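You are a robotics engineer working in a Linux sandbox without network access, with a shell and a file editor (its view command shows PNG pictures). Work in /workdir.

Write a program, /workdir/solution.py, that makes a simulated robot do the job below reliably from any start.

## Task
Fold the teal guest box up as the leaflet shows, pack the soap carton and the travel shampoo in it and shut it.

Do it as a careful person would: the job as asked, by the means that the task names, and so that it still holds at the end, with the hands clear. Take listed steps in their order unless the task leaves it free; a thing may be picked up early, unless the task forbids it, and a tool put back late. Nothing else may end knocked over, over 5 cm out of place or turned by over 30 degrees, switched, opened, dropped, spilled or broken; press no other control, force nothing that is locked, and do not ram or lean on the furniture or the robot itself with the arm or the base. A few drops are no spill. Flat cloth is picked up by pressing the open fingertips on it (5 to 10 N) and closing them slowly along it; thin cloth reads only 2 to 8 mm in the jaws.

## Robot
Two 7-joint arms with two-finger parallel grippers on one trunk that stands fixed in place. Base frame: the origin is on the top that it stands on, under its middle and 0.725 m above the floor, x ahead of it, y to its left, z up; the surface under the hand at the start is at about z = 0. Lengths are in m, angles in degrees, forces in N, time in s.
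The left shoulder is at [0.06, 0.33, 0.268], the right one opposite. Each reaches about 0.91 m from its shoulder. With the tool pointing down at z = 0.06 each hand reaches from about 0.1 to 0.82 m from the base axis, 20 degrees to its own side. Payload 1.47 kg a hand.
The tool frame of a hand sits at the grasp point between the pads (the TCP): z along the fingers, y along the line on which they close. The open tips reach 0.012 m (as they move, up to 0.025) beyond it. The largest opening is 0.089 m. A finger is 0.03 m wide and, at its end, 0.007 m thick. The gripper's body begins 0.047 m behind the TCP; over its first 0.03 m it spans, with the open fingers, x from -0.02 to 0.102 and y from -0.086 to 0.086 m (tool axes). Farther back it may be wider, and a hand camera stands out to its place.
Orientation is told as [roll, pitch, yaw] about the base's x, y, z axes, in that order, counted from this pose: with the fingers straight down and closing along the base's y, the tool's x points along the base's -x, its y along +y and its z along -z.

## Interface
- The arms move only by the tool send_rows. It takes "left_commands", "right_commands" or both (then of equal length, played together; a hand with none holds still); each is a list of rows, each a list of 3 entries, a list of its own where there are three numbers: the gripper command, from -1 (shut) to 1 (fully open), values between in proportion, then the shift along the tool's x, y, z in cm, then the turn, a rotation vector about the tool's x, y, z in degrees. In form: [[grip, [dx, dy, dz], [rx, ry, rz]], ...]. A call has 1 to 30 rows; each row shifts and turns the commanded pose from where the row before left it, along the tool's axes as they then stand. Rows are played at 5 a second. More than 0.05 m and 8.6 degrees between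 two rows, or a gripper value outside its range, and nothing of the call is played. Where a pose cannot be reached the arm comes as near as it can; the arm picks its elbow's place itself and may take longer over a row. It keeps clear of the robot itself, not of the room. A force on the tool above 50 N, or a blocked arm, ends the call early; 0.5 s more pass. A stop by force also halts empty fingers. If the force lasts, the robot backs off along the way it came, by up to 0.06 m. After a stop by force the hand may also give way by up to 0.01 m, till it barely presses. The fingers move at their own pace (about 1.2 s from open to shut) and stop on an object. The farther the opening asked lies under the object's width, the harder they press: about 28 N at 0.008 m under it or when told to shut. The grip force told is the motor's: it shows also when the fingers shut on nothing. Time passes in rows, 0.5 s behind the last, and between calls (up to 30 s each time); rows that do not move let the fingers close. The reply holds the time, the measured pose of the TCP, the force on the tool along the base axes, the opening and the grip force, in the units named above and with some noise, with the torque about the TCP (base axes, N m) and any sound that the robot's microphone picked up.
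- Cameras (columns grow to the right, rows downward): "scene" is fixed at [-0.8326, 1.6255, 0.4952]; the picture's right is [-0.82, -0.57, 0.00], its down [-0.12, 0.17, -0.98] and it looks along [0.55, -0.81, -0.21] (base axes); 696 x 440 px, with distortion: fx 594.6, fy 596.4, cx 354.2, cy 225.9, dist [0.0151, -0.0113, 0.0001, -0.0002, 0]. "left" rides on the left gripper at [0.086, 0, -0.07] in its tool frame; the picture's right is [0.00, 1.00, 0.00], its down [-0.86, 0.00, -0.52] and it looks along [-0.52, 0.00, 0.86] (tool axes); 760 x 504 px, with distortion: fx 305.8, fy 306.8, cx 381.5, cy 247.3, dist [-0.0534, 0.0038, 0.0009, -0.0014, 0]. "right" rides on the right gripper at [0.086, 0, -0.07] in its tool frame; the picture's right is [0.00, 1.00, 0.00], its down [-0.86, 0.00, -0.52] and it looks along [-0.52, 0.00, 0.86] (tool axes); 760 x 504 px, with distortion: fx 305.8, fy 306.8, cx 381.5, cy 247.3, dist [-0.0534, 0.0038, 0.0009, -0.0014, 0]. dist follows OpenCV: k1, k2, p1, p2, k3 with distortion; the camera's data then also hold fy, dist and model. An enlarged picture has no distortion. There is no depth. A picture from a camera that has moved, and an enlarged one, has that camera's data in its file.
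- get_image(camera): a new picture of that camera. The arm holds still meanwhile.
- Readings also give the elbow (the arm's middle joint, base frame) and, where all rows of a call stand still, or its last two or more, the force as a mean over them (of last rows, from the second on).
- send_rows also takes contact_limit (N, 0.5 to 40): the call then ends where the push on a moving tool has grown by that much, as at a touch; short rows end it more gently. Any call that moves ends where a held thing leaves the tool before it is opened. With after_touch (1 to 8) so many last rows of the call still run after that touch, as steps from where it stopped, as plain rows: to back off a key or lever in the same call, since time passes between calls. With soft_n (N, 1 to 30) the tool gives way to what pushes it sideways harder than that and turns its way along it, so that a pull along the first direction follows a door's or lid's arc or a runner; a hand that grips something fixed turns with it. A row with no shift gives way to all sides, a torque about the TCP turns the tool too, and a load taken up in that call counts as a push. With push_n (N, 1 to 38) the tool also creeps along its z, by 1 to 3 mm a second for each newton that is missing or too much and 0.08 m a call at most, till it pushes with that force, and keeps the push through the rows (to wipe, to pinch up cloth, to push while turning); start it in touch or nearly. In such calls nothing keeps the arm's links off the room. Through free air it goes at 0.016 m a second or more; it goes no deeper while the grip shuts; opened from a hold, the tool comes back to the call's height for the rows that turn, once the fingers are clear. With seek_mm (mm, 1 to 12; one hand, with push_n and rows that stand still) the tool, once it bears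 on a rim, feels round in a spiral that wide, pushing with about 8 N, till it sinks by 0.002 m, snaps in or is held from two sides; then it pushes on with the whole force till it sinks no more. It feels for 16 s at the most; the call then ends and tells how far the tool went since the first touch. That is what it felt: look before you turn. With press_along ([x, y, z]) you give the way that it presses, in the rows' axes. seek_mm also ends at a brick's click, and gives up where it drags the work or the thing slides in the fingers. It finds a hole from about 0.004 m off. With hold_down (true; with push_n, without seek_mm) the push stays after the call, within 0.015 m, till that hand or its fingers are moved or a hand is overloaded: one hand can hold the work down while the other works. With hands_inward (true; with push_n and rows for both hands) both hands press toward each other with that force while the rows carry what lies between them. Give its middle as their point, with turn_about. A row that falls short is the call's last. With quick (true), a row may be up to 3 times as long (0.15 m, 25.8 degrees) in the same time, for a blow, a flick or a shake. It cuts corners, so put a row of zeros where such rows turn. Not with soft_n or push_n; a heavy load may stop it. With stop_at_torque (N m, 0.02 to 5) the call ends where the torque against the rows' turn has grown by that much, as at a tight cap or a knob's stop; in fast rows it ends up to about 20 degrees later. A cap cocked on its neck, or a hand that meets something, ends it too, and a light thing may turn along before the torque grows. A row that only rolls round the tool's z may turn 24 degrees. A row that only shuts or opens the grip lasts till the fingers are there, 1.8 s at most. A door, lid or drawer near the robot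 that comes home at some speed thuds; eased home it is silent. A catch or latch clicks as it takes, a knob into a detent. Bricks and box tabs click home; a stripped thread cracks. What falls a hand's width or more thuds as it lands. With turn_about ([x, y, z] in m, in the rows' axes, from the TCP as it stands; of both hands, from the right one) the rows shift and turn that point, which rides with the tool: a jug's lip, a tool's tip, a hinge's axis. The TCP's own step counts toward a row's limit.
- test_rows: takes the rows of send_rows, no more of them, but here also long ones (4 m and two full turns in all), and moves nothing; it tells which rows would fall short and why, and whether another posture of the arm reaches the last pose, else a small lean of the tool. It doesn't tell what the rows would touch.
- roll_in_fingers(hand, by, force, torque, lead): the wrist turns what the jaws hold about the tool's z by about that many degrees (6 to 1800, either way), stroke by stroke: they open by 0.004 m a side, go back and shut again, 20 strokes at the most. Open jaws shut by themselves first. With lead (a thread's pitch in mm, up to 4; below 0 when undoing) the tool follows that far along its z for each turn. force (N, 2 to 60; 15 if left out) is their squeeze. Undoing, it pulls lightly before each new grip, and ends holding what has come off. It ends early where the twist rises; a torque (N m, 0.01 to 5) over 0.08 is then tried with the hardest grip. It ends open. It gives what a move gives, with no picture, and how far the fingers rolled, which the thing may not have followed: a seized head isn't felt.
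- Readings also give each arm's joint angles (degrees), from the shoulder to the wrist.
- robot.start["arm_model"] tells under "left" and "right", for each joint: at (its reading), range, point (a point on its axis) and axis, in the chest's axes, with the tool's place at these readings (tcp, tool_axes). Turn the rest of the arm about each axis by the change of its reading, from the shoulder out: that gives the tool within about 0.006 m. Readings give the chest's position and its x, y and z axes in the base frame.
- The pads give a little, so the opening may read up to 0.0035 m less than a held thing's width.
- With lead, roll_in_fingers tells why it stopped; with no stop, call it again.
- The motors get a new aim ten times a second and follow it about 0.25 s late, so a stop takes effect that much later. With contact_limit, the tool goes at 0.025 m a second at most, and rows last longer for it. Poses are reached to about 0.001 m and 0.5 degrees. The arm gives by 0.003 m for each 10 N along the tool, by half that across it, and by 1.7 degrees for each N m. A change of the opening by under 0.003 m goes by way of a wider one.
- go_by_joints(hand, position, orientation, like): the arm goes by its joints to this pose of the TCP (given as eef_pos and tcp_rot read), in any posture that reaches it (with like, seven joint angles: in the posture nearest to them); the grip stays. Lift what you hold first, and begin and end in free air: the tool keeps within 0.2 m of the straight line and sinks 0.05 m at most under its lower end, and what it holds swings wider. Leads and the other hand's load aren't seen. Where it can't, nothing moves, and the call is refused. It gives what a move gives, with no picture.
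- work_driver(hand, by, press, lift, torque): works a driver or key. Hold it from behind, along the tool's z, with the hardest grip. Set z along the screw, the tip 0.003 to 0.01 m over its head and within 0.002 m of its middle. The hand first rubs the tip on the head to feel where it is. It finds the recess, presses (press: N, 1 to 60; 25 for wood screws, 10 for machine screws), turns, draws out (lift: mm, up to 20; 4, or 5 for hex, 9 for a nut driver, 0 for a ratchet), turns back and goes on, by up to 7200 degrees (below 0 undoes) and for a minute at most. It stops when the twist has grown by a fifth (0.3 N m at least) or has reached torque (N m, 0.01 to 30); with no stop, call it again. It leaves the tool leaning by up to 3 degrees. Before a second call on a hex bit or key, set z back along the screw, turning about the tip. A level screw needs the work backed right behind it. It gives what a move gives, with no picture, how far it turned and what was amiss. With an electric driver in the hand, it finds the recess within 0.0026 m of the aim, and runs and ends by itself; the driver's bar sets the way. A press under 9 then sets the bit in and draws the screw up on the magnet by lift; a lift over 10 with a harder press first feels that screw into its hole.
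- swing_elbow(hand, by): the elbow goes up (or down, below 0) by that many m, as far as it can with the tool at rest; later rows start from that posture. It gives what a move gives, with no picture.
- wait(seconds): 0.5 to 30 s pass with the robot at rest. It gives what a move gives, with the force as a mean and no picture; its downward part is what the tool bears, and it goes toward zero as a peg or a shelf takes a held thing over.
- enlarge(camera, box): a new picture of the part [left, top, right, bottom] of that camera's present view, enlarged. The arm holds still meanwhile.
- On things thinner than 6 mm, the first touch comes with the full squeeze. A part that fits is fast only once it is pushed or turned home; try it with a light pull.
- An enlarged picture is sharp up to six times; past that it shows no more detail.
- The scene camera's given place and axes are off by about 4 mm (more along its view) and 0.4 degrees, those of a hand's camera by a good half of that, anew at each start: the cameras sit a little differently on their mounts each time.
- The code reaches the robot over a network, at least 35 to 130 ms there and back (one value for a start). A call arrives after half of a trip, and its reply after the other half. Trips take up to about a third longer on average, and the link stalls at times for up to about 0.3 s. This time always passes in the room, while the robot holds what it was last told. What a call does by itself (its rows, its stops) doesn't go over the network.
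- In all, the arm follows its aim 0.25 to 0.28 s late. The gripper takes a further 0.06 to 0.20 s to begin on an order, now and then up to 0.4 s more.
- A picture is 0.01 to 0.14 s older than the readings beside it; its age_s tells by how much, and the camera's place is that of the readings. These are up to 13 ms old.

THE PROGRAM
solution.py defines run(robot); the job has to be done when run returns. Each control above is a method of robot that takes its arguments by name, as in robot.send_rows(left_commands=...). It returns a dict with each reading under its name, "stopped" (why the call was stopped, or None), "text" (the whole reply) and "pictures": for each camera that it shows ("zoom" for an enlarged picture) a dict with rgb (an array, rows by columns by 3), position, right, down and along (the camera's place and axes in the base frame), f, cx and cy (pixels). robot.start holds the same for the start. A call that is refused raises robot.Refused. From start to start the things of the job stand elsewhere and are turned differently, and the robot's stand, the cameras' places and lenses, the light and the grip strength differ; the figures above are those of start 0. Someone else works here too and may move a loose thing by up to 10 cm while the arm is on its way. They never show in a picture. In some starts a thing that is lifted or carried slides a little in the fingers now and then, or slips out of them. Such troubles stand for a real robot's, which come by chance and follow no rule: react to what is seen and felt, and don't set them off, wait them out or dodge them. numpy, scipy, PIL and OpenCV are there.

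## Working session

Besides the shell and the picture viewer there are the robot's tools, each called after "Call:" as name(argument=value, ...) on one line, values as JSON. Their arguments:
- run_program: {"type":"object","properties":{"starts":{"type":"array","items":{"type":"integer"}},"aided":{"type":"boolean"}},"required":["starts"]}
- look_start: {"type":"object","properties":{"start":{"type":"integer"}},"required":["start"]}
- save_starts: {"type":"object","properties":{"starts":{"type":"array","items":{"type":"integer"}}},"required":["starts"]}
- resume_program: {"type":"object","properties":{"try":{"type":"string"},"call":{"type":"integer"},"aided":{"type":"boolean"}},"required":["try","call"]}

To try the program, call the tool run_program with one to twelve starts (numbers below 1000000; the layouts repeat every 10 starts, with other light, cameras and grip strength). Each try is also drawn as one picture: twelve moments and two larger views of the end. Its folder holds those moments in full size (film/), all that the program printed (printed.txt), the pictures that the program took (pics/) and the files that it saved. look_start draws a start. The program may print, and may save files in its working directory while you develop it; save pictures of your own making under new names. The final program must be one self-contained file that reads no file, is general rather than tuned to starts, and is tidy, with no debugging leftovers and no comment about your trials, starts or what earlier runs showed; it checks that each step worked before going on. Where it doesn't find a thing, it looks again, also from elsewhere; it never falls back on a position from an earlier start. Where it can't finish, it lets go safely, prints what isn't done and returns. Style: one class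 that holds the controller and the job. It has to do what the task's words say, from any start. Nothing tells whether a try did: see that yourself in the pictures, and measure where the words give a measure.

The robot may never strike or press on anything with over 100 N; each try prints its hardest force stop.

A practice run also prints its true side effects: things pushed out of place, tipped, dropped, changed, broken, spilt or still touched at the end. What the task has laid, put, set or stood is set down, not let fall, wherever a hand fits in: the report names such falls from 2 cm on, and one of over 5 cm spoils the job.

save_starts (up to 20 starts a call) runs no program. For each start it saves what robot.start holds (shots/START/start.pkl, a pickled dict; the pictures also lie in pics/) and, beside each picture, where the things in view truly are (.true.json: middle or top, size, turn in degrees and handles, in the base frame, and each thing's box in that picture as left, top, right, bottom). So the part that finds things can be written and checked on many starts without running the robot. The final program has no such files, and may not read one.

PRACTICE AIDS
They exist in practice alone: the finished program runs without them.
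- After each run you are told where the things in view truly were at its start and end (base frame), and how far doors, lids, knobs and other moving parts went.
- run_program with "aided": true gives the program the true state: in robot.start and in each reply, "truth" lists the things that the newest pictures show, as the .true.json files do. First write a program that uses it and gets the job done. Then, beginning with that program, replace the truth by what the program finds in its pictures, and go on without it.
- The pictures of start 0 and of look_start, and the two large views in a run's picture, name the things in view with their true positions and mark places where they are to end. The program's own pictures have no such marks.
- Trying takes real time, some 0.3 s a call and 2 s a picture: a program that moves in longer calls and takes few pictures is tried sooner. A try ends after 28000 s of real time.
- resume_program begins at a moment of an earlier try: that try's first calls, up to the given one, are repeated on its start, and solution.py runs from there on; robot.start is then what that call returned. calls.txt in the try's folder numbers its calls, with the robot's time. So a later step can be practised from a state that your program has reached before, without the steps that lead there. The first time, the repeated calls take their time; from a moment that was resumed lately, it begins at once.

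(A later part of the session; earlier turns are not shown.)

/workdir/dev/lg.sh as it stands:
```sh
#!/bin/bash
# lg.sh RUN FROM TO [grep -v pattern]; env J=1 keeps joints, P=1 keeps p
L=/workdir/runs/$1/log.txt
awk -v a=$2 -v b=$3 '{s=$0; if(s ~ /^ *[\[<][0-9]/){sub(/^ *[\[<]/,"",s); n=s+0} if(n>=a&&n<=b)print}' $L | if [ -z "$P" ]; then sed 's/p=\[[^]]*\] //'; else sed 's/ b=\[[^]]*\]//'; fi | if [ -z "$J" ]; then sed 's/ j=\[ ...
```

```bash
cd /workdir; W=170 dev/lg.sh 043_start209 367 412 'survey|by_joints|rise|route' | cut -c1-175; echo; W=170 dev/lg.sh 043_start205 375 420 'by_joints|rise|route|travel<survey' | cut -c1-175
```

```text
 <367> survey: box=[0.296,0.029,0.001] yaw=91.0 tilt=0 FW=81 LBE=84 LFE=86 LIW=15 LOW=24 LWT=41 RBE=85 RFE=83 RIW=8 ROW=38 RWT=70
 <368> survey: box=[0.296,0.029,0.001] yaw=91.0 tilt=0 FW=81 LBE=84 LFE=86 LIW=15 LOW=24 LWT=41 RBE=85 RFE=83 RIW=8 ROW=38 RWT=70
 <find_box [np.float64(0.92),np.float64(0.92)]
 (368) survey err -1.4 0.2 -0.3 r+-24 i++25 soap:[0 -1] shampoo:[1 -1] 
369 travel<hold_down<pin_for r b=[-50.7 1.2 90.6] e=[-1.2 0.7 0.6]/0 F=[-0.5,-1.0,0.4] w=0.0 
370 hold_down<pin_for<crease_rim r b=[-51.7 -1.1 9.4] e=[1.1 -0.3 1.4]/0 F=[0.4,0.6,0.9] w=0.0 
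371 touch_down<hold_down<pin_for r b=[-52.3 -1. 1.9] e=[1. -0.9 4.9]/0 F=[0.8,-0.4,0.0] w=0.0 row 4 (right hand): touch
372 press_on<hold_down<pin_for r b=[-51.7 -1.1 1.5] e=[1.1 -0.3 3.2]/0 F=[-3.1,-4.6,11.7] w=0.0 
373 press_on<hold_down<pin_for r b=[-51.6 -1.3 1.4] e=[1.3 -0.1 3.1]/0 F=[-4.8,-6.8,17.8] w=0.0 
374 travel<crease_rim<mend l b=[133.2 2.9 54.8] e=[-2.9 -0.7 -0.]/0 F=[-0.3,0.2,-0.6] w=88.5 O=[-3 -6 17] 
375 crease_rim<mend<lock_walls l b=[139.5 0.2 55.9] e=[-0.2 0.1 1.1]/0 F=[-1.5,0.7,1.3] w=2.1 O=[-3 -5 16] 
376 set_gap<grip_card<crease_rim l b=[139.4 0.1 56.] e=[-0.1 -0. 1.2]/0 F=[-1.4,1.6,1.1] w=2.1 O=[-2 -4 16] 
377 crease_rim<mend<lock_walls l b=[90.4 0.2 77.4] e=[-0.2 -1.3 3.3]/0 F=[-1.3,0.8,5.9] w=2.1 O=[-2 -5 17] 
378 crease_rim<mend<lock_walls l b=[90.6 0.6 56.8] e=[-0.6 -1. 1.6]/0 F=[-2.1,1.5,6.7] w=2.1 O=[-3 -4 19] 
379 crease_rim<mend<lock_walls l b=[150.1 0.6 7.9] e=[-0.6 1.8 0.4]/0 F=[2.2,5.0,3.7] w=2.1 O=[-3 -5 19] 
380 crease_rim<mend<lock_walls l b=[143.5 0.9 105.7] e=[-0.9 -0.4 1.1]/0 F=[-0.8,0.8,-0.3] w=50.0 O=[-1 -4 17] 
 <381> crease_rim: box=[0.297,0.03,0.001] yaw=91.0 tilt=0 BW=43 FW=80 LBE=84 LFE=86 LIW=15 LOW=24 LWT=41 RBE=85 RFE=85 ROW=29 RWT=42
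 (381) ok 107/110(76) err 0.0 -0.4 0.3 be+-5 r+-5 i++7 
382 rise<travel<park r b=[-56.9 1.2 92.5] e=[-0.2 -3. -7.5]/0 F=[0.0,-0.3,-0.6] w=0.0 
383 by_joints<true_up<rise r b=[-53.9 1.7 99.2] e=[-0.8 -0. -0.8]/0 F=[-0.7,0.1,0.1] w=0.0 
384 travel<park<make_room r b=[-282.3 15.1 117.8] e=[-1.4 -2.6 -2.2]/0 F=[0.0,-0.7,0.1] w=0.0 
385 travel<pinch<raise_back l b=[88. 29.1 88.1] e=[-1.1 -0.6 0.8]/0 F=[1.1,0.3,-0.1] w=35.1 
 <386> check_box<pinch: box=[0.297,0.03,0.001] yaw=91.0 tilt=0 BW=43 FW=80 LBE=84 LIW=15 LWT=41 L=-39 RBE=85 RFE=85 ROW=29 RWT=42
 (386) ok 72/80(87) err -1.1 -0.2 -0.1 r+-6 i++5 
387 pinch<raise_back<lock_walls l b=[88.6 62.7 39.] e=[-0.1 -0.6 0.9]/0 F=[-0.1,0.3,-0.3] w=35.1 
388 set_gap<grip_card<pinch l b=[88.7 62.8 39.5] e=[-0.1 -0.5 1.4]/0 F=[-1.1,0.0,3.0] w=1.9 
389 raise_back<lock_walls l b=[89.1 59.9 39.7] e=[-0.5 -0.1 1.4]/0 F=[0.7,-0.3,3.2] w=1.9 
390 by_joints<true_up<rise r b=[-278.7 12.3 119.7] e=[-0.5 0.1 -0.3]/0 F=[-0.3,-0.3,0.7] w=0.0 O=[-1 -1 3] 
391 travel<pinch<raise_back r b=[-279.4 11.5 119.7] e=[0.3 -0.6 -0.3]/0 F=[-0.6,0.1,-0.6] w=34.9 O=[-1 0 4] 
 <route right [0.001]
392 by_joints<travel<pinch r b=[-87.6 77.3 94.8] e=[-0.4 0.3 -0.5]/0 F=[-0.2,-0.1,0.0] w=34.9 O=[0 0 2] 
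 <393> check_box<pinch: box=[0.297,0.03,0.001] yaw=91.0 tilt=0 BW=47 LBE=84 LIW=15 LOW=24 LWT=41 L=-39 RBE=90 RFE=85 ROW=29 RWT=42
 (393) ok 71/82(120) err -0.4 -0.1 -0.1 r+-6 i++5 
394 pinch<raise_back<lock_walls r b=[-89.5 57.9 38.1] e=[0.2 -1.1 -0.2]/0 F=[0.1,-0.5,-0.5] w=34.9 O=[0 0 3] 
395 set_gap<grip_card<pinch r b=[-88.8 57.9 38.1] e=[0.2 -0.4 -0.2]/0 F=[0.4,2.1,0.7] w=1.8 O=[0 -1 3] 
396 set_gap<let_go<raise_back l b=[88.9 60.3 39.2] e=[-1.1 0.3 1.]/0 F=[0.5,0.0,-0.7] w=35.0 
397 let_go<raise_back<lock_walls l b=[89.6 21.5 84.3] e=[-0.8 0.8 0.1]/0 F=[-0.8,0.0,0.1] w=35.0 
398 rise<raise_back<lock_walls l b=[90.3 19. 119.9] e=[1.6 1.5 -0.1]/0 F=[-0.2,0.3,0.4] w=35.0 
399 by_joints<true_up<rise l b=[88.6 20.5 119.7] e=[0.2 -0.2 -0.3]/0 F=[0.2,-0.2,-0.1] w=35.0 
400 raise_back<lock_walls r b=[-88.3 31.8 27.9] e=[-0.2 -0. 0.1]/0 F=[-0.9,0.0,3.0] w=1.8 
401 rise<travel<roll_side l b=[87.7 21.4 137.7] e=[-0.7 -1.1 -0.5]/0 F=[0.5,0.8,-0.4] w=35.0 O=[-1 0 4] 
402 travel<roll_side<lock_side l b=[128.5 -0.9 63.7] e=[0.9 1.3 5.5]/1 F=[-1.2,3.2,13.4] w=83.8 O=[-1 -1 4] 
403 by_joints<true_up<travel l b=[127.6 -1.6 60.2] e=[1.6 0.5 2.]/1 F=[-3.2,1.8,13.9] w=83.2 O=[-1 -1 2] 
404 roll_side<lock_side<lock_walls l b=[75.7 0. 65.4] e=[-0. -0.1 -0.8]/0 F=[-0.3,0.2,0.3] w=48.5 O=[-1 0 3] 
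405 roll_side<lock_side<lock_walls l b=[82.2 -1.6 13.3] e=[1.7 -0.3 1.3]/0 F=[1.1,-1.8,3.2] w=20.0 O=[0 2 2] 
406 stroke_down<roll_side<lock_side l b=[88. 0. 13.1] e=[-0. -0.3 1.1]/0 F=[0.0,-2.1,2.2] w=5.4 
407 stroke_down<roll_side<lock_side l b=[88.6 0.6 21.5] e=[-0.6 0. -0.5]/0 F=[0.0,-0.3,0.2] w=4.3 
408 stroke_down<roll_side<lock_side l b=[87.7 0.4 12.7] e=[-0.4 -0.8 2.7]/0 F=[-1.0,-2.9,2.2] w=4.1 O=[1 1 3] 
409 set_gap<let_go<stroke_down l b=[86.7 -0. 11.6] e=[0.1 -1.8 1.6]/0 F=[-0.9,-2.8,1.3] w=30.0 O=[0 4 2] 
410 let_go<stroke_down<roll_side l b=[87.4 -0.2 69.6] e=[0.3 -1.1 -0.4]/0 F=[-0.3,0.3,-0.1] w=29.6 
 <411> lock_side: box=[0.297,0.03,0.001] yaw=92.0 tilt=0 BW=92 LBE=90 LFE=86 LIW=15 LOW=24 LWT=41 RBE=91 RFE=85 RIW=58 ROW=12
 (411) REJ 17/45(30) err 39.9 -3.3 1.2 BA+11 be--6 fe++6 o++89 i++52 
 <411> MISHAP the box does not look as it should
412 set_gap<hands_off r b=[-88.2 31.6 27.8] e=[0.2 0.2 0.5]/0 F=[1.0,0.9,0.4] w=34.3 

 <375> survey: box=[0.299,-0.027,0.001] yaw=91.0 tilt=0 FW=77 LBE=85 LFE=85 LIW=58 LOW=49 LWT=42 RBE=84 RFE=88 RIW=12 ROW=23 RWT=44
 <376> survey: box=[0.299,-0.027,0.001] yaw=91.0 tilt=0 FW=77 LBE=85 LFE=85 LIW=58 LOW=49 LWT=42 RBE=84 RFE=88 RIW=12 ROW=23 RWT=44
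 <find_box [np.float64(0.91),np.float64(0.91)]
 (376) survey err -0.2 0.9 0.0 soap:[2 -3] shampoo:[0 1] 
377 travel<hold_down<pin_for l b=[49.7 -0.2 89.5] e=[0.2 -1.7 -0.5]/0 F=[-0.2,0.1,0.7] w=0.1 
378 hold_down<pin_for<crease_rim l b=[50.3 1.2 4.9] e=[-1.2 -1.1 -3.1]/0 F=[-0.3,-0.2,0.4] w=0.1 
379 touch_down<hold_down<pin_for l b=[50.9 0.6 1.8] e=[-0.6 -0.5 4.8]/0 F=[-0.4,-0.2,0.7] w=0.1 row 4 (left hand): touch
380 press_on<hold_down<pin_for l b=[50.9 0.1 1.5] e=[-0.1 -0.5 3.1]/0 F=[-0.5,1.5,6.5] w=0.1 
381 press_on<hold_down<pin_for l b=[50.8 -0. 1.3] e=[0. -0.6 2.9]/0 F=[-4.2,4.6,17.6] w=0.1 
382 by_joints<true_up<rise r b=[-113.3 10.1 219.5] e=[0.1 -0.7 -0.6]/0 F=[-0.6,-0.2,-0.4] w=88.9 O=[-5 5 19] 
383 travel<crease_rim<mend r b=[-123.4 -0.9 61.8] e=[1. -1.8 -0.7]/0 F=[-0.5,0.8,0.0] w=88.9 O=[-3 4 18] 
384 crease_rim<mend<lock_walls r b=[-134.9 0.1 63.7] e=[-0.1 -2.9 1.3]/1 F=[0.9,-9.7,4.9] w=4.8 O=[-3 4 18] 
385 set_gap<grip_card<crease_rim r b=[-135. 0.1 63.8] e=[-0.1 -3. 1.4]/1 F=[1.7,-9.2,4.9] w=4.8 O=[-4 5 17] 
386 grip_card<crease_rim<mend r b=[-135.2 -0.1 65.1] e=[0.1 -3.2 1.2]/1 F=[0.0,-8.5,4.7] w=4.3 O=[-5 3 17] 
387 crease_rim<mend<lock_walls r b=[-95.5 -0.4 78.5] e=[0.4 -3.8 4.4]/2 F=[-4.9,-8.5,14.3] w=11.8 O=[-4 4 17] 
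388 crease_rim<mend<lock_walls r b=[-97.3 0. 57.2] e=[0.1 -5.7 2.]/2 F=[0.5,-11.1,10.3] w=18.1 O=[-3 5 17] 
389 set_gap<crease_rim<mend r b=[-90.7 1.1 54.9] e=[-1.2 0.9 -0.3]/0 F=[0.2,-1.0,0.4] w=39.8 O=[-3 5 17] 
 <389> MISHAP the fingers caught on the rim
390 rise<hands_off l b=[53.2 2.1 113.7] e=[-2.9 2.3 -5.6]/0 F=[-0.4,-0.3,0.0] w=0.1 
391 by_joints<true_up<rise l b=[50.5 -0.9 119.] e=[0.2 -0.4 -0.3]/0 F=[0.3,0.1,-0.6] w=0.1 
392 rise<hands_off r b=[-91.2 3.6 117.9] e=[-2.4 -0.6 -1.4]/0 F=[0.2,0.8,0.2] w=39.8 
393 by_joints<true_up<rise r b=[-90.5 1.2 119.2] e=[-0.1 0.2 -0.1]/0 F=[-0.8,-0.2,0.1] w=39.8 
394 travel<survey l b=[54.1 -0.7 118.2] e=[-0.1 3.2 -1.1]/1 F=[-0.4,11.3,2.1] w=88.1 O=[0 -11 -3] 
 <route left [0.001]
395 by_joints<travel<survey l b=[187.2 -5.6 240.3] e=[0.2 0.1 0.3]/0 F=[-0.5,-0.5,0.7] w=88.8 
396 travel<survey r b=[-134.5 1.6 239.5] e=[-1.1 -1.7 -0.5]/0 F=[-0.5,0.7,0.2] w=88.7 
 <397> survey: box=[0.299,-0.027,0.001] yaw=91.0 tilt=0 FW=76 LBE=85 LFE=86 LIW=6 LOW=39 LWT=72 RBE=84 RFE=88 RIW=12 ROW=23 RWT=44
 <398> survey: box=[0.299,-0.027,0.001] yaw=91.0 tilt=0 FW=76 LBE=85 LFE=86 LIW=6 LOW=39 LWT=72 RBE=84 RFE=88 RIW=12 ROW=23 RWT=44
 <route left [0.001]
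399 by_joints<travel<survey l b=[166.8 5.2 240.1] e=[-0.2 -0.6 0.1]/0 F=[-0.5,-0.6,-0.5] w=88.8 
400 travel<survey l b=[167.1 4.3 209.9] e=[0.8 -0.3 -0.1]/0 F=[0.1,0.2,-0.1] w=88.8 
401 by_joints<true_up<rise r b=[-132.4 0.6 240.1] e=[-0.1 0.4 0.1]/0 F=[0.8,0.2,-0.2] w=88.7 
402 travel<survey r b=[-114.8 11.4 209.8] e=[-1.2 -2.2 -0.2]/0 F=[0.5,1.1,-1.0] w=88.7 
 <403> survey: box=[0.299,-0.027,0.001] yaw=91.0 tilt=0 FW=76 LBE=85 LFE=86 LIW=6 LOW=39 LWT=72 RBE=84 RFE=88 RIW=12 ROW=23 RWT=44
 <404> survey: box=[0.299,-0.027,0.001] yaw=91.0 tilt=0 FW=76 LBE=85 LFE=86 LIW=6 LOW=39 LWT=72 RBE=84 RFE=88 RIW=12 ROW=23 RWT=44
 <find_box [np.float64(0.92),np.float64(0.92)]
 (404) survey err -0.3 -0.3 -0.1 r--29 i-+30 soap:[2 -3] shampoo:[0 1] 
405 travel<hold_down<pin_for l b=[51.4 1.4 90.9] e=[-1.4 -0.1 0.9]/0 F=[-0.2,-0.6,-0.9] w=0.0 
406 hold_down<pin_for<crease_rim l b=[52.1 1.7 7.9] e=[-1.7 0.6 -0.1]/0 F=[0.3,-1.0,-0.5] w=0.0 
407 touch_down<hold_down<pin_for l b=[51.4 1. 1.6] e=[-1. -0.1 4.6]/0 F=[-0.3,0.1,1.2] w=0.0 row 4 (left hand): touch
408 press_on<hold_down<pin_for l b=[50.4 -0.6 1.5] e=[0.6 -1. 3.1]/0 F=[-4.0,2.7,10.4] w=0.0 
409 press_on<hold_down<pin_for l b=[50.4 -0.6 1.4] e=[0.6 -1. 3.]/0 F=[-3.9,4.5,17.6] w=0.0 
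410 by_joints<true_up<rise r b=[-112.9 11.4 209.8] e=[-0.3 -0.4 -0.2]/0 F=[0.0,0.3,-0.4] w=88.7 O=[-4 4 18] 
411 travel<crease_rim<mend r b=[-133.9 0.2 56.8] e=[-0.2 -1.2 1.1]/0 F=[-0.3,0.7,-0.6] w=88.7 O=[-4 4 18] 
412 crease_rim<mend<lock_walls r b=[-138.6 0.2 55.8] e=[-0.2 0. 0.1]/0 F=[-0.6,-0.2,0.6] w=2.0 O=[-4 3 17] 
413 set_gap<grip_card<crease_rim r b=[-138.6 0.2 55.8] e=[-0.2 0. 0.1]/0 F=[-0.4,-0.7,-0.5] w=2.0 O=[-3 4 17] 
414 crease_rim<mend<lock_walls r b=[-91.1 -0.2 76.6] e=[0.1 0.6 2.5]/0 F=[-1.0,-0.3,6.6] w=2.0 O=[-3 4 18] 
415 crease_rim<mend<lock_walls r b=[-90.8 -0.4 60.3] e=[0.3 0.8 5.1]/0 F=[-3.3,-0.9,13.6] w=2.0 O=[-2 4 16] 
416 crease_rim<mend<lock_walls r b=[-149.2 -0.3 7.4] e=[0.3 -0.9 -0.1]/0 F=[1.2,-2.6,0.7] w=2.0 O=[-2 4 18] 
417 crease_rim<mend<lock_walls r b=[-144.1 0.1 105.1] e=[-0.1 -0.3 0.5]/0 F=[0.9,-0.7,0.6] w=49.9 O=[-3 4 20] 
 <418> crease_rim: box=[0.3,-0.029,0.001] yaw=90.0 tilt=0 BW=42 FW=76 LBE=85 LFE=86 LIW=-11 LOW=22 LWT=71 RBE=84 RFE=88 RIW=12 ROW=24 RWT=44
 (418) ok 72/75(78) err 2.0 -0.7 0.8 r--23 i-+28 
419 rise<travel<park l b=[52.9 0.2 94.6] e=[0.7 2.8 -5.4]/0 F=[0.2,0.3,0.3] w=0.0 
420 by_joints<true_up<rise l b=[50.1 1.4 100.1] e=[-0.4 -0. 0.1]/0 F=[-0.2,-0.7,-0.6] w=0.0 
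```

```bash
cd /workdir; P=1 J=1 W=230 dev/lg.sh 043_start219 348 373 | cut -c1-230
```

```text
 <348> survey: box=[0.287,0.018,0.001] yaw=85.0 tilt=0 LFE=86 LIW=77 LWT=15 L=-40 RBE=90 RFE=90 RIW=92 ROW=90 RWT=88
 <349> survey: box=[0.287,0.018,0.001] yaw=85.0 tilt=0 LFE=86 LIW=77 LWT=15 L=-40 RBE=90 RFE=90 RIW=92 ROW=90 RWT=88
 <find_box [np.float64(0.86),np.float64(0.87)]
 (349) survey err -0.6 -0.5 -0.1 fe--7 r-+57 i--58 soap:[2 0] shampoo:[1 0] 
350 travel<press_rim<crease_rim l p=[0.296 0.105 0.068] e=[0.4 -0.1 -0.1]/0 F=[0.2,-0.7,0.4] w=59.7 j=[12 -15 34 156 14 38 118] 
351 press_rim<crease_rim<mend l p=[0.296 0.104 0.059] e=[0.4 -1.4 6.4]/0 F=[-1.5,3.0,14.5] w=61.1 j=[11 -14 35 157 13 36 119] 
 <route right [0.001]
352 by_joints<travel<crease_rim r p=[0.276 -0.103 0.138] e=[-0.3 0.3 -0.2]/0 F=[0.1,0.7,0.9] w=89.0 O=[-2 3 14] j=[3 -33 42 153 26 56 30] 
353 travel<crease_rim<mend r p=[0.277 -0.104 0.064] e=[0.4 -0.4 0.2]/0 F=[-0.1,-0.4,-0.9] w=89.0 O=[-2 0 14] j=[0 -20 50 159 26 37 32] 
354 crease_rim<mend<lock_walls r p=[0.275 -0.119 0.065] e=[-1.2 -6.5 1.1]/2 F=[-0.4,-14.3,9.0] w=2.9 O=[0 4 15] j=[1 -25 48 159 26 42 31] 
355 set_gap<grip_card<crease_rim r p=[0.275 -0.119 0.065] e=[-1.2 -6.5 1.1]/2 F=[-0.7,-15.2,10.3] w=2.9 O=[-2 4 14] j=[1 -25 48 159 26 42 31] 
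356 grip_card<crease_rim<mend r p=[0.275 -0.118 0.068] e=[-1. -5.2 1.1]/1 F=[-1.2,-12.5,9.1] w=2.4 O=[-1 5 15] j=[1 -25 47 159 26 43 31] 
357 crease_rim<mend<lock_walls r p=[0.279 -0.07 0.083] e=[0.1 3.9 8.8]/0 F=[-6.0,-1.0,20.8] w=2.1 O=[-2 6 14] j=[0 -21 51 152 24 43 36] 
358 crease_rim<mend<lock_walls r p=[0.279 -0.073 0.059] e=[0.1 1.4 3.8]/0 F=[-6.2,-1.4,12.4] w=2.1 O=[0 6 15] j=[-2 -16 54 154 22 38 38] 
359 crease_rim<mend<lock_walls r p=[0.275 -0.13 0.008] e=[0.4 0.1 0.7]/0 F=[1.1,-1.1,0.0] w=2.1 O=[-1 2 13] j=[-26 1 74 154 -15 39 66] 
360 crease_rim<mend<lock_walls r p=[0.274 -0.125 0.105] e=[-0.3 0.5 -0.1]/0 F=[0.3,-0.5,0.3] w=49.9 O=[0 2 14] j=[2 -34 44 158 30 52 26] 
 <361> crease_rim: box=[0.288,0.018,0.001] yaw=85.0 tilt=0 BW=88 FW=87 LBE=84 LIW=-17 LWT=76 RBE=90 RFE=90 RIW=91 ROW=90 RWT=88
 (361) ok 32/35(35) err -1.1 -0.6 -0.2 r--27 i-+34 
362 rise<travel<press_rim l p=[0.294 0.106 0.077] e=[-1. 0.8 -2.9]/0 F=[-0.7,0.4,1.1] w=59.8 j=[12 -18 33 156 15 40 118] row 1 (left hand): the held thing left the tool
363 rise<travel<press_rim l p=[0.295 0.105 0.08] e=[-0.7 0.2 -0.2]/0 F=[-0.1,0.2,0.2] w=59.8 j=[12 -18 33 156 15 40 118] 
364 travel<press_rim<lock_walls l p=[0.295 0.104 0.068] e=[-1.2 -0.6 0.4]/0 F=[0.0,-0.3,-0.3] w=59.8 j=[12 -16 34 156 14 38 118] 
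365 press_rim<lock_walls l p=[0.297 0.103 0.059] e=[0.5 -1.8 6.3]/0 F=[-3.5,1.3,14.4] w=61.6 j=[11 -13 35 156 13 36 119] 
366 rise<travel<roll_side r p=[0.274 -0.125 0.128] e=[-0.9 1.3 -1.3]/0 F=[-0.4,0.6,-0.4] w=49.9 O=[-3 0 15] j=[2 -38 41 156 28 58 26] 
367 by_joints<true_up<rise r p=[0.275 -0.126 0.13] e=[0.2 0.3 0.1]/0 F=[-1.0,0.0,-0.8] w=49.9 O=[-3 0 14] j=[2 -38 41 156 28 58 26] 
368 travel<roll_side<lock_side r p=[0.274 -0.126 0.13] e=[-0.1 -0. 0.]/0 F=[-0.2,0.5,0.8] w=88.9 O=[-4 2 14] j=[2 -36 42 157 29 55 26] 
 <route right [0.004,0.002]
369 by_joints<travel<roll_side r p=[0.276 -0.121 0.14] e=[0.4 0.2 0.3]/0 F=[-0.4,0.6,0.1] w=88.9 O=[-3 1 14] j=[2 -46 32 167 54 55 1] 
 <refused right [0.2765 -0.1136 0.1297] it found no way there; nothing moved
371 by_joints<travel<roll_side r p=[0.29 -0.3 0.2] e=[-0.2 0.2 0.]/0 F=[0.6,0.4,0.1] w=88.9 O=[-3 1 15] j=[-4 -52 9 159 8 72 0] 
 <refused right [0.2765 -0.1136 0.1297] it found no way there; nothing moved
 <372> MISHAP the right arm finds no way
373 rise<hands_off l p=[0.299 0.102 0.086] e=[1.6 -0.4 -133.9]/1 F=[0.8,-2.1,3.2] w=59.8 j=[12 -18 33 155 15 41 117] row 3 (left hand): the held thing left the tool
```

```bash
cd /workdir; cat dev/src/30_look.py dev/src/80_job.py dev/src/70_lid.py
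```

```text
    # ------------------------------------------------------------------ looking

    def look(self, view):
        """Brings the box's place and folds up to date. False if the view speaks against what is expected."""
        expected, in_view = (self.centre, self.axes, self.folds), self.match_edges(view, 4)[3].sum()
        found, looked_for = self.follow_box([view])
        self.dbg_look(found, looked_for, in_view)  #dbg
        if found < max(18, GOOD_FIT * looked_for):
            self.centre, self.axes, self.folds = expected
            return in_view < 30
        self.last_seen = dict(self.folds)
        return True

    def confirm(self, hand):
        if not self.look(self.view(hand)):
            raise Failed("the box does not look as it should")

    def check_box(self, hand):
        """Looks at the box just before touching it, and gives the step up if it has been moved."""
        before = [self.at(u, v) for u in (-150, 150) for v in (-100, 100)]
        self.confirm(hand)
        after = [self.at(u, v) for u in (-150, 150) for v in (-100, 100)]
        if np.linalg.norm(np.subtract(after, before), axis=1).max() > 0.015:
            raise Failed("the box is not where it was")

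    def check_item(self, hand, name):
        before = self.items[name]
        if not self.find_item([self.view(hand)], name):
            raise Failed(f"the {name} is not to be seen where it was")
        now = self.items[name]
        turned = wrap(now.yaw - before.yaw) if name == "shampoo" else wrap(2 * (now.yaw - before.yaw)) / 2
        self.items[name] = now._replace(yaw=before.yaw + turned)
        if np.linalg.norm(now.centre - before.centre) > 0.025 or abs(turned) > 15 or now.size != before.size:
            raise Failed(f"the {name} is not where it was")

    def clear_height(self):
        """A height at which fingertips pass over all of the box."""
        return max(0.1, self.corners()[:, 2].max() + 0.035)

    def overview(self, hand):
        pose = Pose(np.array([0.31, self.centre[1], 0.25]), tool(X), OPEN)
        self.make_room(hand, pose.tip)
        self.travel(hand, pose, 0.25)
        self.confirm(hand)

    def survey(self):
        """Looks from one place after another till all that is lost is found."""
        views, clear = [], self.clear_height()
        for x, y, z, outward, share in VIEWPOINTS:
            hands = sorted((hand for hand in HANDS if self.room[hand] > y + 0.1),
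                           key=lambda hand: SIDE[hand] * self.aim[hand].tip[1])
            for hand in hands:
                pose = Pose(np.array([x, SIDE[hand] * y, max(z, clear)]), tool(turn(Z, SIDE[hand] * outward) @ X), OPEN)
                self.travel(hand, pose, max(self.aim[hand].tip[2], clear))
            views += [self.view(hand) for hand in hands]
            if hands and len(views) > 2:
                self.lost = {name for name in sorted(self.lost)
                             if not (self.find_box(views) if name == "box" else self.find_item(views, name, share))}
                self.dbg_state('survey')  #dbg
                if not self.lost:
                    return
        raise GiveUp(f"the {min(self.lost)} is nowhere to be seen")

    # ------------------------------------------------------------------ the job

    def repeat(self, action, done, trouble, tries=3):
        """Does `action` till `done()` holds. After each mishap the hands let go and all is looked at anew."""
        for tries_left in range(tries, -1, -1):
            try:
                if self.unsure:
                    self.hands_off()
                    self.survey()
                    self.unsure = False
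                if done():
                    return
                if tries_left:
                    action()
            except (Failed, self.robot.Refused) as mishap:
                print(f"Looking again: {mishap}.")
                self.log('   <%d> MISHAP' % self.robot.n, mishap)  #dbg
                self.lost.add("box")
                self.unsure = True
        raise GiveUp(trouble)

    def hands_off(self):
        """Sets down or lets go of whatever the hands hold, and lifts them clear."""
        if self.held:
            with suppress(Failed):
                self.check_held()
                self.put_aside()
        if self.held:
            self.touch_down(self.held.hand, floor=0.004, speed=0.025)
            with suppress(Failed):
                self.release()
        for hand in HANDS:
            self.resync(hand)
            if 0.0008 < self.width(hand) < 0.01:
                self.set_gap(hand, 0.035)
        for hand in HANDS:
            self.rise(hand, self.clear_height())

    def find_things(self):
        """Finds all things, and chooses the work place: an arm has room as far out as it stood or a thing lies."""
        self.repeat(self.survey, lambda: not self.lost, "the hands cannot look round")
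        for hand in HANDS:
            self.room[hand] = max(self.room[hand], *(SIDE[hand] * item.centre[1] + 0.05 for item in self.items.values()))
        self.work_y = 0.025 * sum(SIDE[hand] for hand in HANDS if self.roomy(hand))
        self.roomy_side = 1 if self.work_y >= 0 else -1

    def do(self):
        steps = [("find the box, the soap and the shampoo", self.find_things),
                 ("clear the work place", self.clear_place),
                 ("crease the front wall", self.crease_front_wall),
                 ("crease the front ears", self.crease_front_ears),
                 ("crease the back ears and the side walls", self.crease_side_flaps),
                 ("set up and lock the walls", self.set_up_walls),
                 ("pack the soap and the shampoo", self.pack),
                 ("crease the lid's flaps", self.prepare_lid),
                 ("shut the lid", self.close_box)]
        try:
            while steps:
                steps[0][1]()
                self.log('   <%d> DONE' % self.robot.n, steps[0][0])  #dbg
                steps.pop(0)
            print("The box is folded, packed and shut.")
        except GiveUp as trouble:
            print(f"Stopped: {trouble}. Not done: {'; '.join(what for what, _ in steps)}.")
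        self.hands_off()
    # ------------------------------------------------------------------ the lid

    def lid_lean(self):
        """How far the lid leans forward from upright."""
        return self.folds["back"] + self.folds["lid"] - 90

    def leaning(self, lean, tuck=0.0):
        return {"lid": 90 - self.folds["back"] + lean, "tuck": tuck}

    def tuck_grasp(self, side, lean=HELD, tuck=0.0):
        outward = 10 if self.roomy(HANDS[side < 0]) else 5
        axes = tool(side * X, -Y * cosd(outward) - side * X * sind(outward))
        return self.on_panel("tuck", [side * 57, 259, CARD / 2], axes, self.leaning(lean, tuck))

    def take_lid(self, side):
        """A finger behind the tuck flap's edge stands the lid up; then the hand pinches the flap."""
        hand, grasp, poses = HANDS[side < 0], self.tuck_grasp(side), []
        for lean in np.linspace(min(self.lid_lean(), -10) - 7, 0, 8):
            gap = np.interp(lean, [-25, 0], [OPEN, 0.03])
            along = side * np.interp(lean, [-40, 0], [45 * self.roomy(hand), 45])
            edge = self.on_panel("tuck", [along, 284, 0], folds=self.leaning(lean)).tip
            poses.append(Pose(edge - self.axes[:, 1] * gap / 2 - Z * 0.023, tool(side * self.axes[:, 0]), gap))
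        poses.append(grasp._replace(gap=0.02))
        self.make_room(hand, poses[0].tip, grasp.tip)
        self.travel(hand, poses[0], poses[0].tip[2] + 0.05, then=poses)
        self.move(hand, *poses[1:], speed=0.06)
        self.grip_card(hand)
        self.folds.update(self.leaning(HELD))

    def sweep_wing(self, name, angle):
        """Creases a wing of the held lid right round against it; past square the hand turns with it."""
        side, poses = name[1], []
        hand, hinge = HANDS[side < 0], self.on_panel("lid", [side * 82.5, 192, CARD / 2])
        outward, up, forward = (hinge.axes * [side, 1, 1]).T
        for reached in np.linspace(min(self.folds[name], 70) - 15, angle, 18):
            along = outward * cosd(reached) + forward * sind(reached)
            normal = outward * sind(reached) - forward * cosd(reached)
            away = np.interp(reached, [90, 140], [0, 10])
            axes = tool(outward if reached < 90 else normal, -up * cosd(away) - forward * sind(away))
            poses.append(Pose(hinge.tip + (30 * along + stand_off(normal @ axes[:, :2]) * normal) / 1000, axes, 0.0))
        outside = Pose(hinge.tip + outward * 0.06 + forward * 0.03, poses[0].axes, 0.0)
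        self.travel(hand, poses[0], 0.18, then=poses)
        self.move(hand, *poses[1:], speed=0.06, spin=30)
        self.peek('swept', hand)  #dbg
        back = [pose for pose in poses[-2::-1] if np.dot(pose.axes[:, 0], outward) < 0.999]
        self.move(hand, *back, outside, speed=0.06, spin=30)
        self.rise(hand, 0.18)
        self.folds[name] = springs_back_to(name, angle)
        self.confirm(hand)

    def crease_wing(self, side):
        for _ in range(2):
            if not self.stays_up(("wing", side)):
                self.crease_once(("wing", side), self.sweep_wing)

    def crease_lid_flaps(self):
        side = self.roomy_side
        first, second = HANDS[side < 0], HANDS[side > 0]
        self.bring_to(BOX_WORK, 0.02)
        self.overview(first)
        self.take_lid(side)
        self.crease_wing(-side)
        top, rest, _ = CREASES["tuck"]
        creasing = [self.tuck_grasp(-side, -5 - 43 * share, top * share) for share in np.linspace(0, 1, 12)]
        self.pinch(second, self.tuck_grasp(-side), creasing, gap=0.035)
        self.let_go(first)
        self.crease_wing(side)
        self.move(second, creasing[0], speed=0.06, spin=20)
        self.folds.update(self.leaning(-5))
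        front = Pose(self.on_panel("front", [side * 58, -103, CARD / 2]).tip, tool(-side * self.axes[:, 0]), 0.0)
        centre, yaw = np.array([CLOSING[0], side * CLOSING[1], 0.0]), 90 + side * CLOSING[2]
        turning = self.carried_poses(front, centre, yaw)[0]
        self.pinch(first, front, turning, gap=0.03)
        self.move(second, *creasing[1:], creasing[-1], creasing[-1], speed=0.06, spin=20)
        self.peek('tuck', second); self.peek('tuck', first)  #dbg
        self.move(second, self.tuck_grasp(-side, -30, 75), self.tuck_grasp(-side, -12, rest), speed=0.06, spin=20)
        self.let_go(second, 0.05)
        self.folds.update(self.leaning(-11, rest))
        self.travel(second, Pose(np.array([0.3, -side * 0.22, 0.24]), tool(X), 0.08), 0.24)
        self.move(first, *turning, lifted(turning[-1], -0.001), speed=0.06, spin=25)
        self.set_frame(centre, yaw)
        self.let_go(first, 0.03)
        self.confirm(second)

    def ready_to_shut(self):
        off = wrap(heading(self.axes[:, 0]) - 90 - self.roomy_side * CLOSING[2])
        return abs(off) < 12 and np.linalg.norm(self.centre[:2] - [CLOSING[0], self.roomy_side * CLOSING[1]]) < 0.03

    def prepare_lid(self):
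        self.repeat(self.crease_lid_flaps, self.ready_to_shut, "the lid's flaps could not be creased")

    def lid_presser(self, lean):
        """One fingertip on the lid's back; once the lid is low, the other stands behind the box and backs it."""
        along, back = np.interp(lean, [0, AJAR, 92], [95, 72, 80]), np.interp(lean, [-20, AJAR, 92], [15, 99.3 - AJAR, 8.5])
        axes = turn(self.axes[:, 0], -back) @ tool(self.axes[:, 0] * np.sign(self.axes[0, 0]))
        touch = self.on_panel("lid", [0, 116.3 + along, 0], folds=self.leaning(lean)).tip
        return Pose(touch + axes[:, 1] * np.sign(axes[:, 1] @ self.axes[:, 1]) * 0.04, axes, 0.08)

    def from_the_front(self, point):
        """Open fingers that lean away from the box's front, their near corners either side of `point`."""
        axes = turn(self.axes[:, 0], 28) @ tool(-self.axes[:, 1])
        return Pose(point + axes[:, 0] * FINGER / 2, axes, 0.06)

    def shut_lid(self):
        """One hand lowers the lid; the other keeps the box from sliding and then bends the tuck flap in."""
        pusher, presser = HANDS[self.roomy_side < 0], HANDS[self.roomy_side > 0]
        stop = self.from_the_front(self.on_panel("front", [0, -100, -2.5]).tip)
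        aside = self.from_the_front(self.at(0, -105, 42))
        high = self.from_the_front(self.at(0, -105, 135))
        self.travel(pusher, high, 0.12, then=[aside, stop, aside])
        self.check_box(pusher)
        stop = self.from_the_front(self.on_panel("front", [0, -100, -2.5]).tip)
        self.move(pusher, aside, stop, speed=0.08)
        lowering = [self.lid_presser(lean) for lean in np.linspace(self.lid_lean() - 14, AJAR, 14)]
        self.travel(presser, lowering[0], 0.23, then=lowering + [self.lid_presser(92)])
        self.move(presser, *lowering[1:], speed=0.06, spin=20)
        self.peek('ajar', presser)  #dbg
        self.move(pusher, aside, high, speed=0.08)
        self.folds.update(self.leaning(AJAR, self.folds["tuck"]))
        if not self.look(self.view(pusher)) or self.lid_lean() < AJAR - 8:
            self.move(presser, *lowering[-2::-1], speed=0.06, spin=20)
            raise Failed("the lid's wings do not enter the box")
        bending = [self.from_the_front(self.on_panel("tuck", [0, 274, 0], folds=self.leaning(AJAR, tuck)).tip)
                   for tuck in np.linspace(self.folds["tuck"] - 20, 108, 14)]
        self.move(pusher, *bending, speed=0.04)
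        self.peek('bent', presser); self.peek('bent', pusher)  #dbg
        self.move(presser, *[self.lid_presser(lean) for lean in (62, 65, 68)], speed=0.03, spin=15)
        self.peek('entered', presser)  #dbg
        self.move(pusher, self.shifted(pusher, -self.axes[:, 1] * 0.05 + Z * 0.015), high, speed=0.06)
        self.peek('released', pusher)  #dbg
        self.move(presser, *[self.lid_presser(lean) for lean in (76, 82, 87, 93, 93)], speed=0.025, spin=15)
        self.peek('pressed', pusher)  #dbg
        self.move(presser, self.shifted(presser, self.axes[:, 1] * 0.004 + Z * 0.02), speed=0.03)
        self.rise(presser, 0.16)
        self.folds.update(self.leaning(92, 84))
        self.confirm(pusher)

    def close_box(self):
        self.repeat(self.shut_lid, lambda: self.lid_lean() > 82, "the lid does not stay shut", tries=2)
```

```bash
cd /workdir; W=170 dev/lg.sh 043_start203 468 490 'by_joints|rise|route|travel<survey' | cut -c1-185; echo;  W=170 dev/lg.sh 043_start206 459 478 'by_joints|rise|route|travel<survey' | cut -c1-185; echo;  W=170 dev/lg.sh 043_start211 345 362 'by_joints|rise|route|travel<survey' | cut -c1-185
```

```text
468 sweep_wing<crease_once<crease_wing r b=[-52.5 31.5 130.3] e=[0.8 0.3 -0.1]/1 F=[3.6,-0.5,-2.0] w=0.2 O=[-2 2 1] 
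469 sweep_wing<crease_once<crease_wing r b=[-141.9 18.8 127.8] e=[-0.1 0.5 -0.3]/0 F=[0.1,0.0,0.1] w=0.2 
470 rise<sweep_wing<crease_once r b=[-143.6 17.2 181.] e=[1.5 -1. 1.]/0 F=[-0.1,0.5,0.3] w=0.2 
471 by_joints<true_up<rise r b=[-142.5 19.1 179.9] e=[-0.4 0. -0.1]/0 F=[-0.2,0.2,-0.3] w=0.2 
 <472> sweep_wing: box=[0.291,-0.023,0.001] yaw=91.0 tilt=0 LBE=90 LFE=90 LIW=92 LLWg=91 LOW=90 LWT=88 L=14 RBE=90 RIW=92 RLWg=91 RWT=87 TF=-2
 (472) ok 69/77(78) err 1.6 -1.5 0.5 
473 crease_lid_flaps<prepare_lid l b=[55.8 71.6 200.7] e=[-1.1 -0.7 -0.1]/0 F=[0.1,-0.5,0.4] w=2.2 CROWD0=0.010 
474 travel<pinch<crease_lid_flaps r b=[-57.7 -62. 105.5] e=[-0.6 0.3 0.3]/0 F=[0.0,-0.3,-0.7] w=29.9 
 <475> check_box<pinch: box=[0.292,-0.023,0.001] yaw=92.0 tilt=0 BW=88 FW=84 LBE=90 LFE=90 LIW=92 LLWg=91 LOW=90 LWT=88 RLWg=91 RWT=87
 (475) REJ 0/0(33) err 1.7 -0.5 -0.5 
 <475> MISHAP the box does not look as it should
476 set_gap<hands_off l b=[56. 71.2 200.6] e=[0. -0. -0.1]/0 F=[-0.6,0.1,0.1] w=34.8 CROWD0=0.010 
477 rise<hands_off l b=[56.1 71. 262.1] e=[0.2 0.1 1.3]/0 F=[-0.4,-0.4,0.5] w=34.8 CROWD0=0.015 
478 rise<hands_off r b=[-58.7 -60.1 259.] e=[-2.2 -1. -1.7]/0 F=[-1.2,0.2,-0.1] w=29.9 
479 by_joints<true_up<rise r b=[-57.9 -62.5 260.5] e=[0.2 -0.2 -0.2]/0 F=[-0.9,0.2,-0.1] w=29.9 
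480 travel<survey l b=[55.9 71.4 260.9] e=[-0.1 -0.1 0.1]/0 F=[-1.0,0.8,-0.3] w=88.6 CROWD0=0.013 
 <route left [0.001]
481 by_joints<travel<survey l b=[180.6 -12.1 260.8] e=[-0.1 -0.5 0.]/0 F=[-0.1,0.5,-0.2] w=88.6 
482 travel<survey r b=[-138.6 -4. 261.3] e=[-0.1 0.2 0.5]/0 F=[0.5,0.7,-0.1] w=88.3 
 <483> survey: box=[0.292,-0.023,0.001] yaw=92.0 tilt=0 LBE=90 LFE=90 LIW=92 LLWg=91 LOW=90 LWT=88 RFE=90 RLWg=91 ROW=90 RWT=87
 <484> survey: box=[0.292,-0.023,0.001] yaw=92.0 tilt=0 LBE=90 LFE=90 LIW=92 LLWg=91 LOW=90 LWT=88 RFE=90 RLWg=91 ROW=90 RWT=87
 <route left [0.001]
485 by_joints<travel<survey l b=[161.4 -1.5 260.3] e=[-0.2 0.1 -0.5]/0 F=[0.2,0.1,-0.1] w=88.6 
486 travel<survey r b=[-118.8 5.3 261.4] e=[0.1 -0.2 0.6]/0 F=[0.3,0.2,-0.4] w=88.3 
 <487> survey: box=[0.292,-0.023,0.001] yaw=92.0 tilt=0 LBE=90 LFE=90 LIW=92 LLWg=91 LOW=90 LWT=88 RIW=92 RLWg=91 ROW=90 RWT=87
 <488> survey: box=[0.292,-0.023,0.001] yaw=92.0 tilt=0 LBE=90 LFE=90 LIW=92 LLWg=91 LOW=90 LWT=88 RIW=92 RLWg=91 ROW=90 RWT=87
 <find_box [np.float64(0.88),np.float64(0.88)]
 (488) survey err 0.9 0.2 -0.3 soap:[1 -3] shampoo:[2 1] 
489 travel<park<make_room l b=[272.2 -5.5 118.5] e=[-1. 0.1 -1.5]/0 F=[0.9,-0.1,-0.9] w=88.6 
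490 travel<overview<crease_lid_flaps r b=[-1.3 -17.8 248.9] e=[-0.4 -0.7 -1.1]/0 F=[0.0,-0.6,0.3] w=88.3 

459 sweep_wing<crease_once<crease_wing r b=[-53.1 31.4 130.3] e=[0.5 -0.4 -0.3]/0 F=[2.0,-1.7,-1.4] w=0.1 
460 sweep_wing<crease_once<crease_wing r b=[-142.1 17.4 127.8] e=[0.8 0.4 -0.5]/0 F=[-1.0,0.3,-0.1] w=0.1 
461 rise<sweep_wing<crease_once r b=[-142.1 17.8 178.8] e=[0.5 0.4 -1.2]/0 F=[0.2,0.4,0.4] w=0.1 
 <462> sweep_wing: box=[0.291,-0.024,0.001] yaw=90.0 tilt=0 LBE=90 LFE=90 LIW=92 LLWg=91 LOW=90 LWT=88 L=12 RIW=92 RLWg=90 ROW=90 RWT=88
 (462) ok 68/78(78) err 1.4 1.9 0.4 
463 crease_lid_flaps<prepare_lid l b=[55.9 71. 201.1] e=[-0.2 0. 0.3]/0 F=[-0.4,-0.3,2.1] w=2.2 CROWD0=0.013 
464 by_joints<true_up<rise r b=[-143.4 15.2 180.6] e=[-0.4 0.4 0.6]/0 F=[-0.2,-0.4,0.3] w=0.1 
465 travel<pinch<crease_lid_flaps r b=[-58.1 -58.2 105.6] e=[-0.4 -0.1 0.2]/0 F=[0.3,-0.2,1.3] w=29.9 
 <466> check_box<pinch: box=[0.291,-0.024,0.001] yaw=90.0 tilt=0 BW=88 FW=90 LBE=90 LFE=90 LIW=92 LLWg=91 LOW=90 LWT=88 L=-3 RLWg=90 RWT=88
 (466) REJ 0/0(31) err 1.4 1.9 0.4 
 <466> MISHAP the box does not look as it should
467 set_gap<hands_off l b=[55.8 72. 200.2] e=[-1. -0.1 -1.]/0 F=[-0.4,-0.4,-0.3] w=34.7 CROWD0=0.013 
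468 rise<hands_off l b=[54.5 72.1 262.7] e=[-1.1 -1.4 1.9]/0 F=[-0.3,-0.3,0.6] w=34.7 CROWD0=0.018 
469 by_joints<true_up<rise l b=[56.2 70.9 260.5] e=[0.1 0.3 -0.3]/0 F=[-0.3,-0.3,-1.1] w=34.7 CROWD0=0.018 
470 rise<hands_off r b=[-59.1 -57.3 260.5] e=[-1.1 -0.8 -0.2]/0 F=[0.4,0.3,-0.4] w=29.9 
471 travel<survey l b=[56.7 70.5 260.5] e=[0.5 0.8 -0.3]/0 F=[-0.4,0.0,0.2] w=88.7 CROWD0=0.016 
 <route left [0.001]
472 by_joints<travel<survey l b=[182.7 -12.6 260.9] e=[0.2 0.2 0.1]/0 F=[1.0,-0.5,-0.2] w=88.7 
473 travel<survey r b=[-137.2 -10.2 261.] e=[0.4 0.3 0.2]/0 F=[-0.6,-0.1,-0.8] w=88.7 
 <474> survey: box=[0.291,-0.024,0.001] yaw=90.0 tilt=0 LBE=90 LFE=90 LIW=92 LLWg=91 LOW=90 LWT=88 L=-3 RIW=92 RLWg=90 ROW=90 RWT=88
 <475> survey: box=[0.291,-0.024,0.001] yaw=90.0 tilt=0 LBE=90 LFE=90 LIW=92 LLWg=91 LOW=90 LWT=88 L=-3 RIW=92 RLWg=90 ROW=90 RWT=88
 <route left [0.001]
476 by_joints<travel<survey l b=[162.8 -2.1 260.3] e=[-0.1 0.2 -0.5]/0 F=[-0.3,0.1,0.3] w=88.7 
477 travel<survey r b=[-117.1 -0.5 259.8] e=[0.5 0.3 -1.]/0 F=[0.5,-0.7,-0.2] w=88.7 
 <478> survey: box=[0.291,-0.024,0.001] yaw=90.0 tilt=0 LBE=90 LFE=90 LIW=92 LLWg=91 LOW=90 LWT=88 L=-3 RIW=92 RLWg=90 ROW=90 RWT=88

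345 travel<sweep_wing<crease_once l b=[107.9 70.1 136.1] e=[-1.3 0.3 -1.]/0 F=[-0.3,-0.3,-0.2] w=0.0 
346 sweep_wing<crease_once<crease_wing l b=[53. 31. 129.5] e=[0. 0.2 -0.8]/0 F=[2.2,1.9,-1.3] w=0.0 O=[0 0 3] 
347 sweep_wing<crease_once<crease_wing l b=[142.4 18.4 127.4] e=[-0.9 -0.2 -0.4]/0 F=[-0.8,-0.2,-0.1] w=0.0 O=[1 -1 4] 
348 rise<sweep_wing<crease_once l b=[141.5 17.8 180.4] e=[-0.2 -1. 0.4]/0 F=[1.4,-0.3,0.4] w=0.0 O=[0 0 3] 
 <349> sweep_wing: box=[0.289,0.031,0.001] yaw=95.0 tilt=0 LBE=90 LIW=92 LLWg=90 LWT=88 L=12 RBE=90 RFE=90 RIW=92 RLWg=90 ROW=90 RWT=87
 (349) ok 75/83(78) err -0.7 0.0 -0.4 
350 crease_lid_flaps<prepare_lid r b=[-56.8 71.6 201.6] e=[0.2 0.2 0.7]/0 F=[-1.0,0.1,1.7] w=2.2 CROWD0=0.007 
351 travel<pinch<crease_lid_flaps l b=[58.3 -62.3 104.6] e=[-0.4 0.3 -0.6]/0 F=[0.2,-0.4,0.1] w=30.1 O=[0 0 3] 
 <352> check_box<pinch: box=[0.289,0.031,0.001] yaw=94.0 tilt=0 BW=88 FW=84 LLWg=90 LWT=88 L=-2 RBE=90 RFE=90 RIW=92 RLWg=90 ROW=90 RWT=87
 (352) REJ 0/0(32) err 4.4 1.2 -0.3 
 <352> MISHAP the box does not look as it should
353 set_gap<hands_off r b=[-57.2 71.4 200.9] e=[-0. -0.4 -0.8]/0 F=[0.5,0.2,-0.5] w=35.0 CROWD0=0.007 
354 rise<hands_off l b=[59.1 -61.7 259.3] e=[-0.7 0.7 -1.4]/1 F=[0.6,-1.1,0.4] w=30.1 
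355 by_joints<true_up<rise l b=[57.7 -62.3 260.4] e=[0.1 -0.6 -0.3]/0 F=[-1.0,-0.2,-0.6] w=30.1 
356 rise<hands_off r b=[-57.2 71.9 260.4] e=[-0.5 -0.4 -0.4]/0 F=[0.2,1.0,0.4] w=35.0 CROWD0=0.012 
357 travel<survey r b=[-57. 71.8 260.2] e=[-0.4 -0.2 -0.6]/0 F=[0.3,-0.4,-0.3] w=88.5 CROWD0=0.010 
 <route right [0.001]
358 by_joints<travel<survey r b=[-191.1 4.5 260.3] e=[-0.1 -0.5 -0.5]/0 F=[-0.2,0.6,-0.2] w=88.5 
359 travel<survey l b=[128.7 -21.9 260.5] e=[0.4 0.4 -0.3]/0 F=[0.5,-0.2,0.1] w=88.6 
 <360> survey: box=[0.289,0.031,0.001] yaw=94.0 tilt=0 LIW=92 LLWg=90 LOW=90 LWT=88 L=-2 RBE=90 RFE=90 RIW=92 RLWg=90 ROW=90 RWT=87
 <361> survey: box=[0.289,0.031,0.001] yaw=94.0 tilt=0 LIW=92 LLWg=90 LOW=90 LWT=88 L=-2 RBE=90 RFE=90 RIW=92 RLWg=90 ROW=90 RWT=87
 <route right [0.001]
362 by_joints<travel<survey r b=[-169.8 12.9 260.3] e=[-0.1 0.1 -0.5]/0 F=[0.2,0.4,0.1] w=88.5 
```

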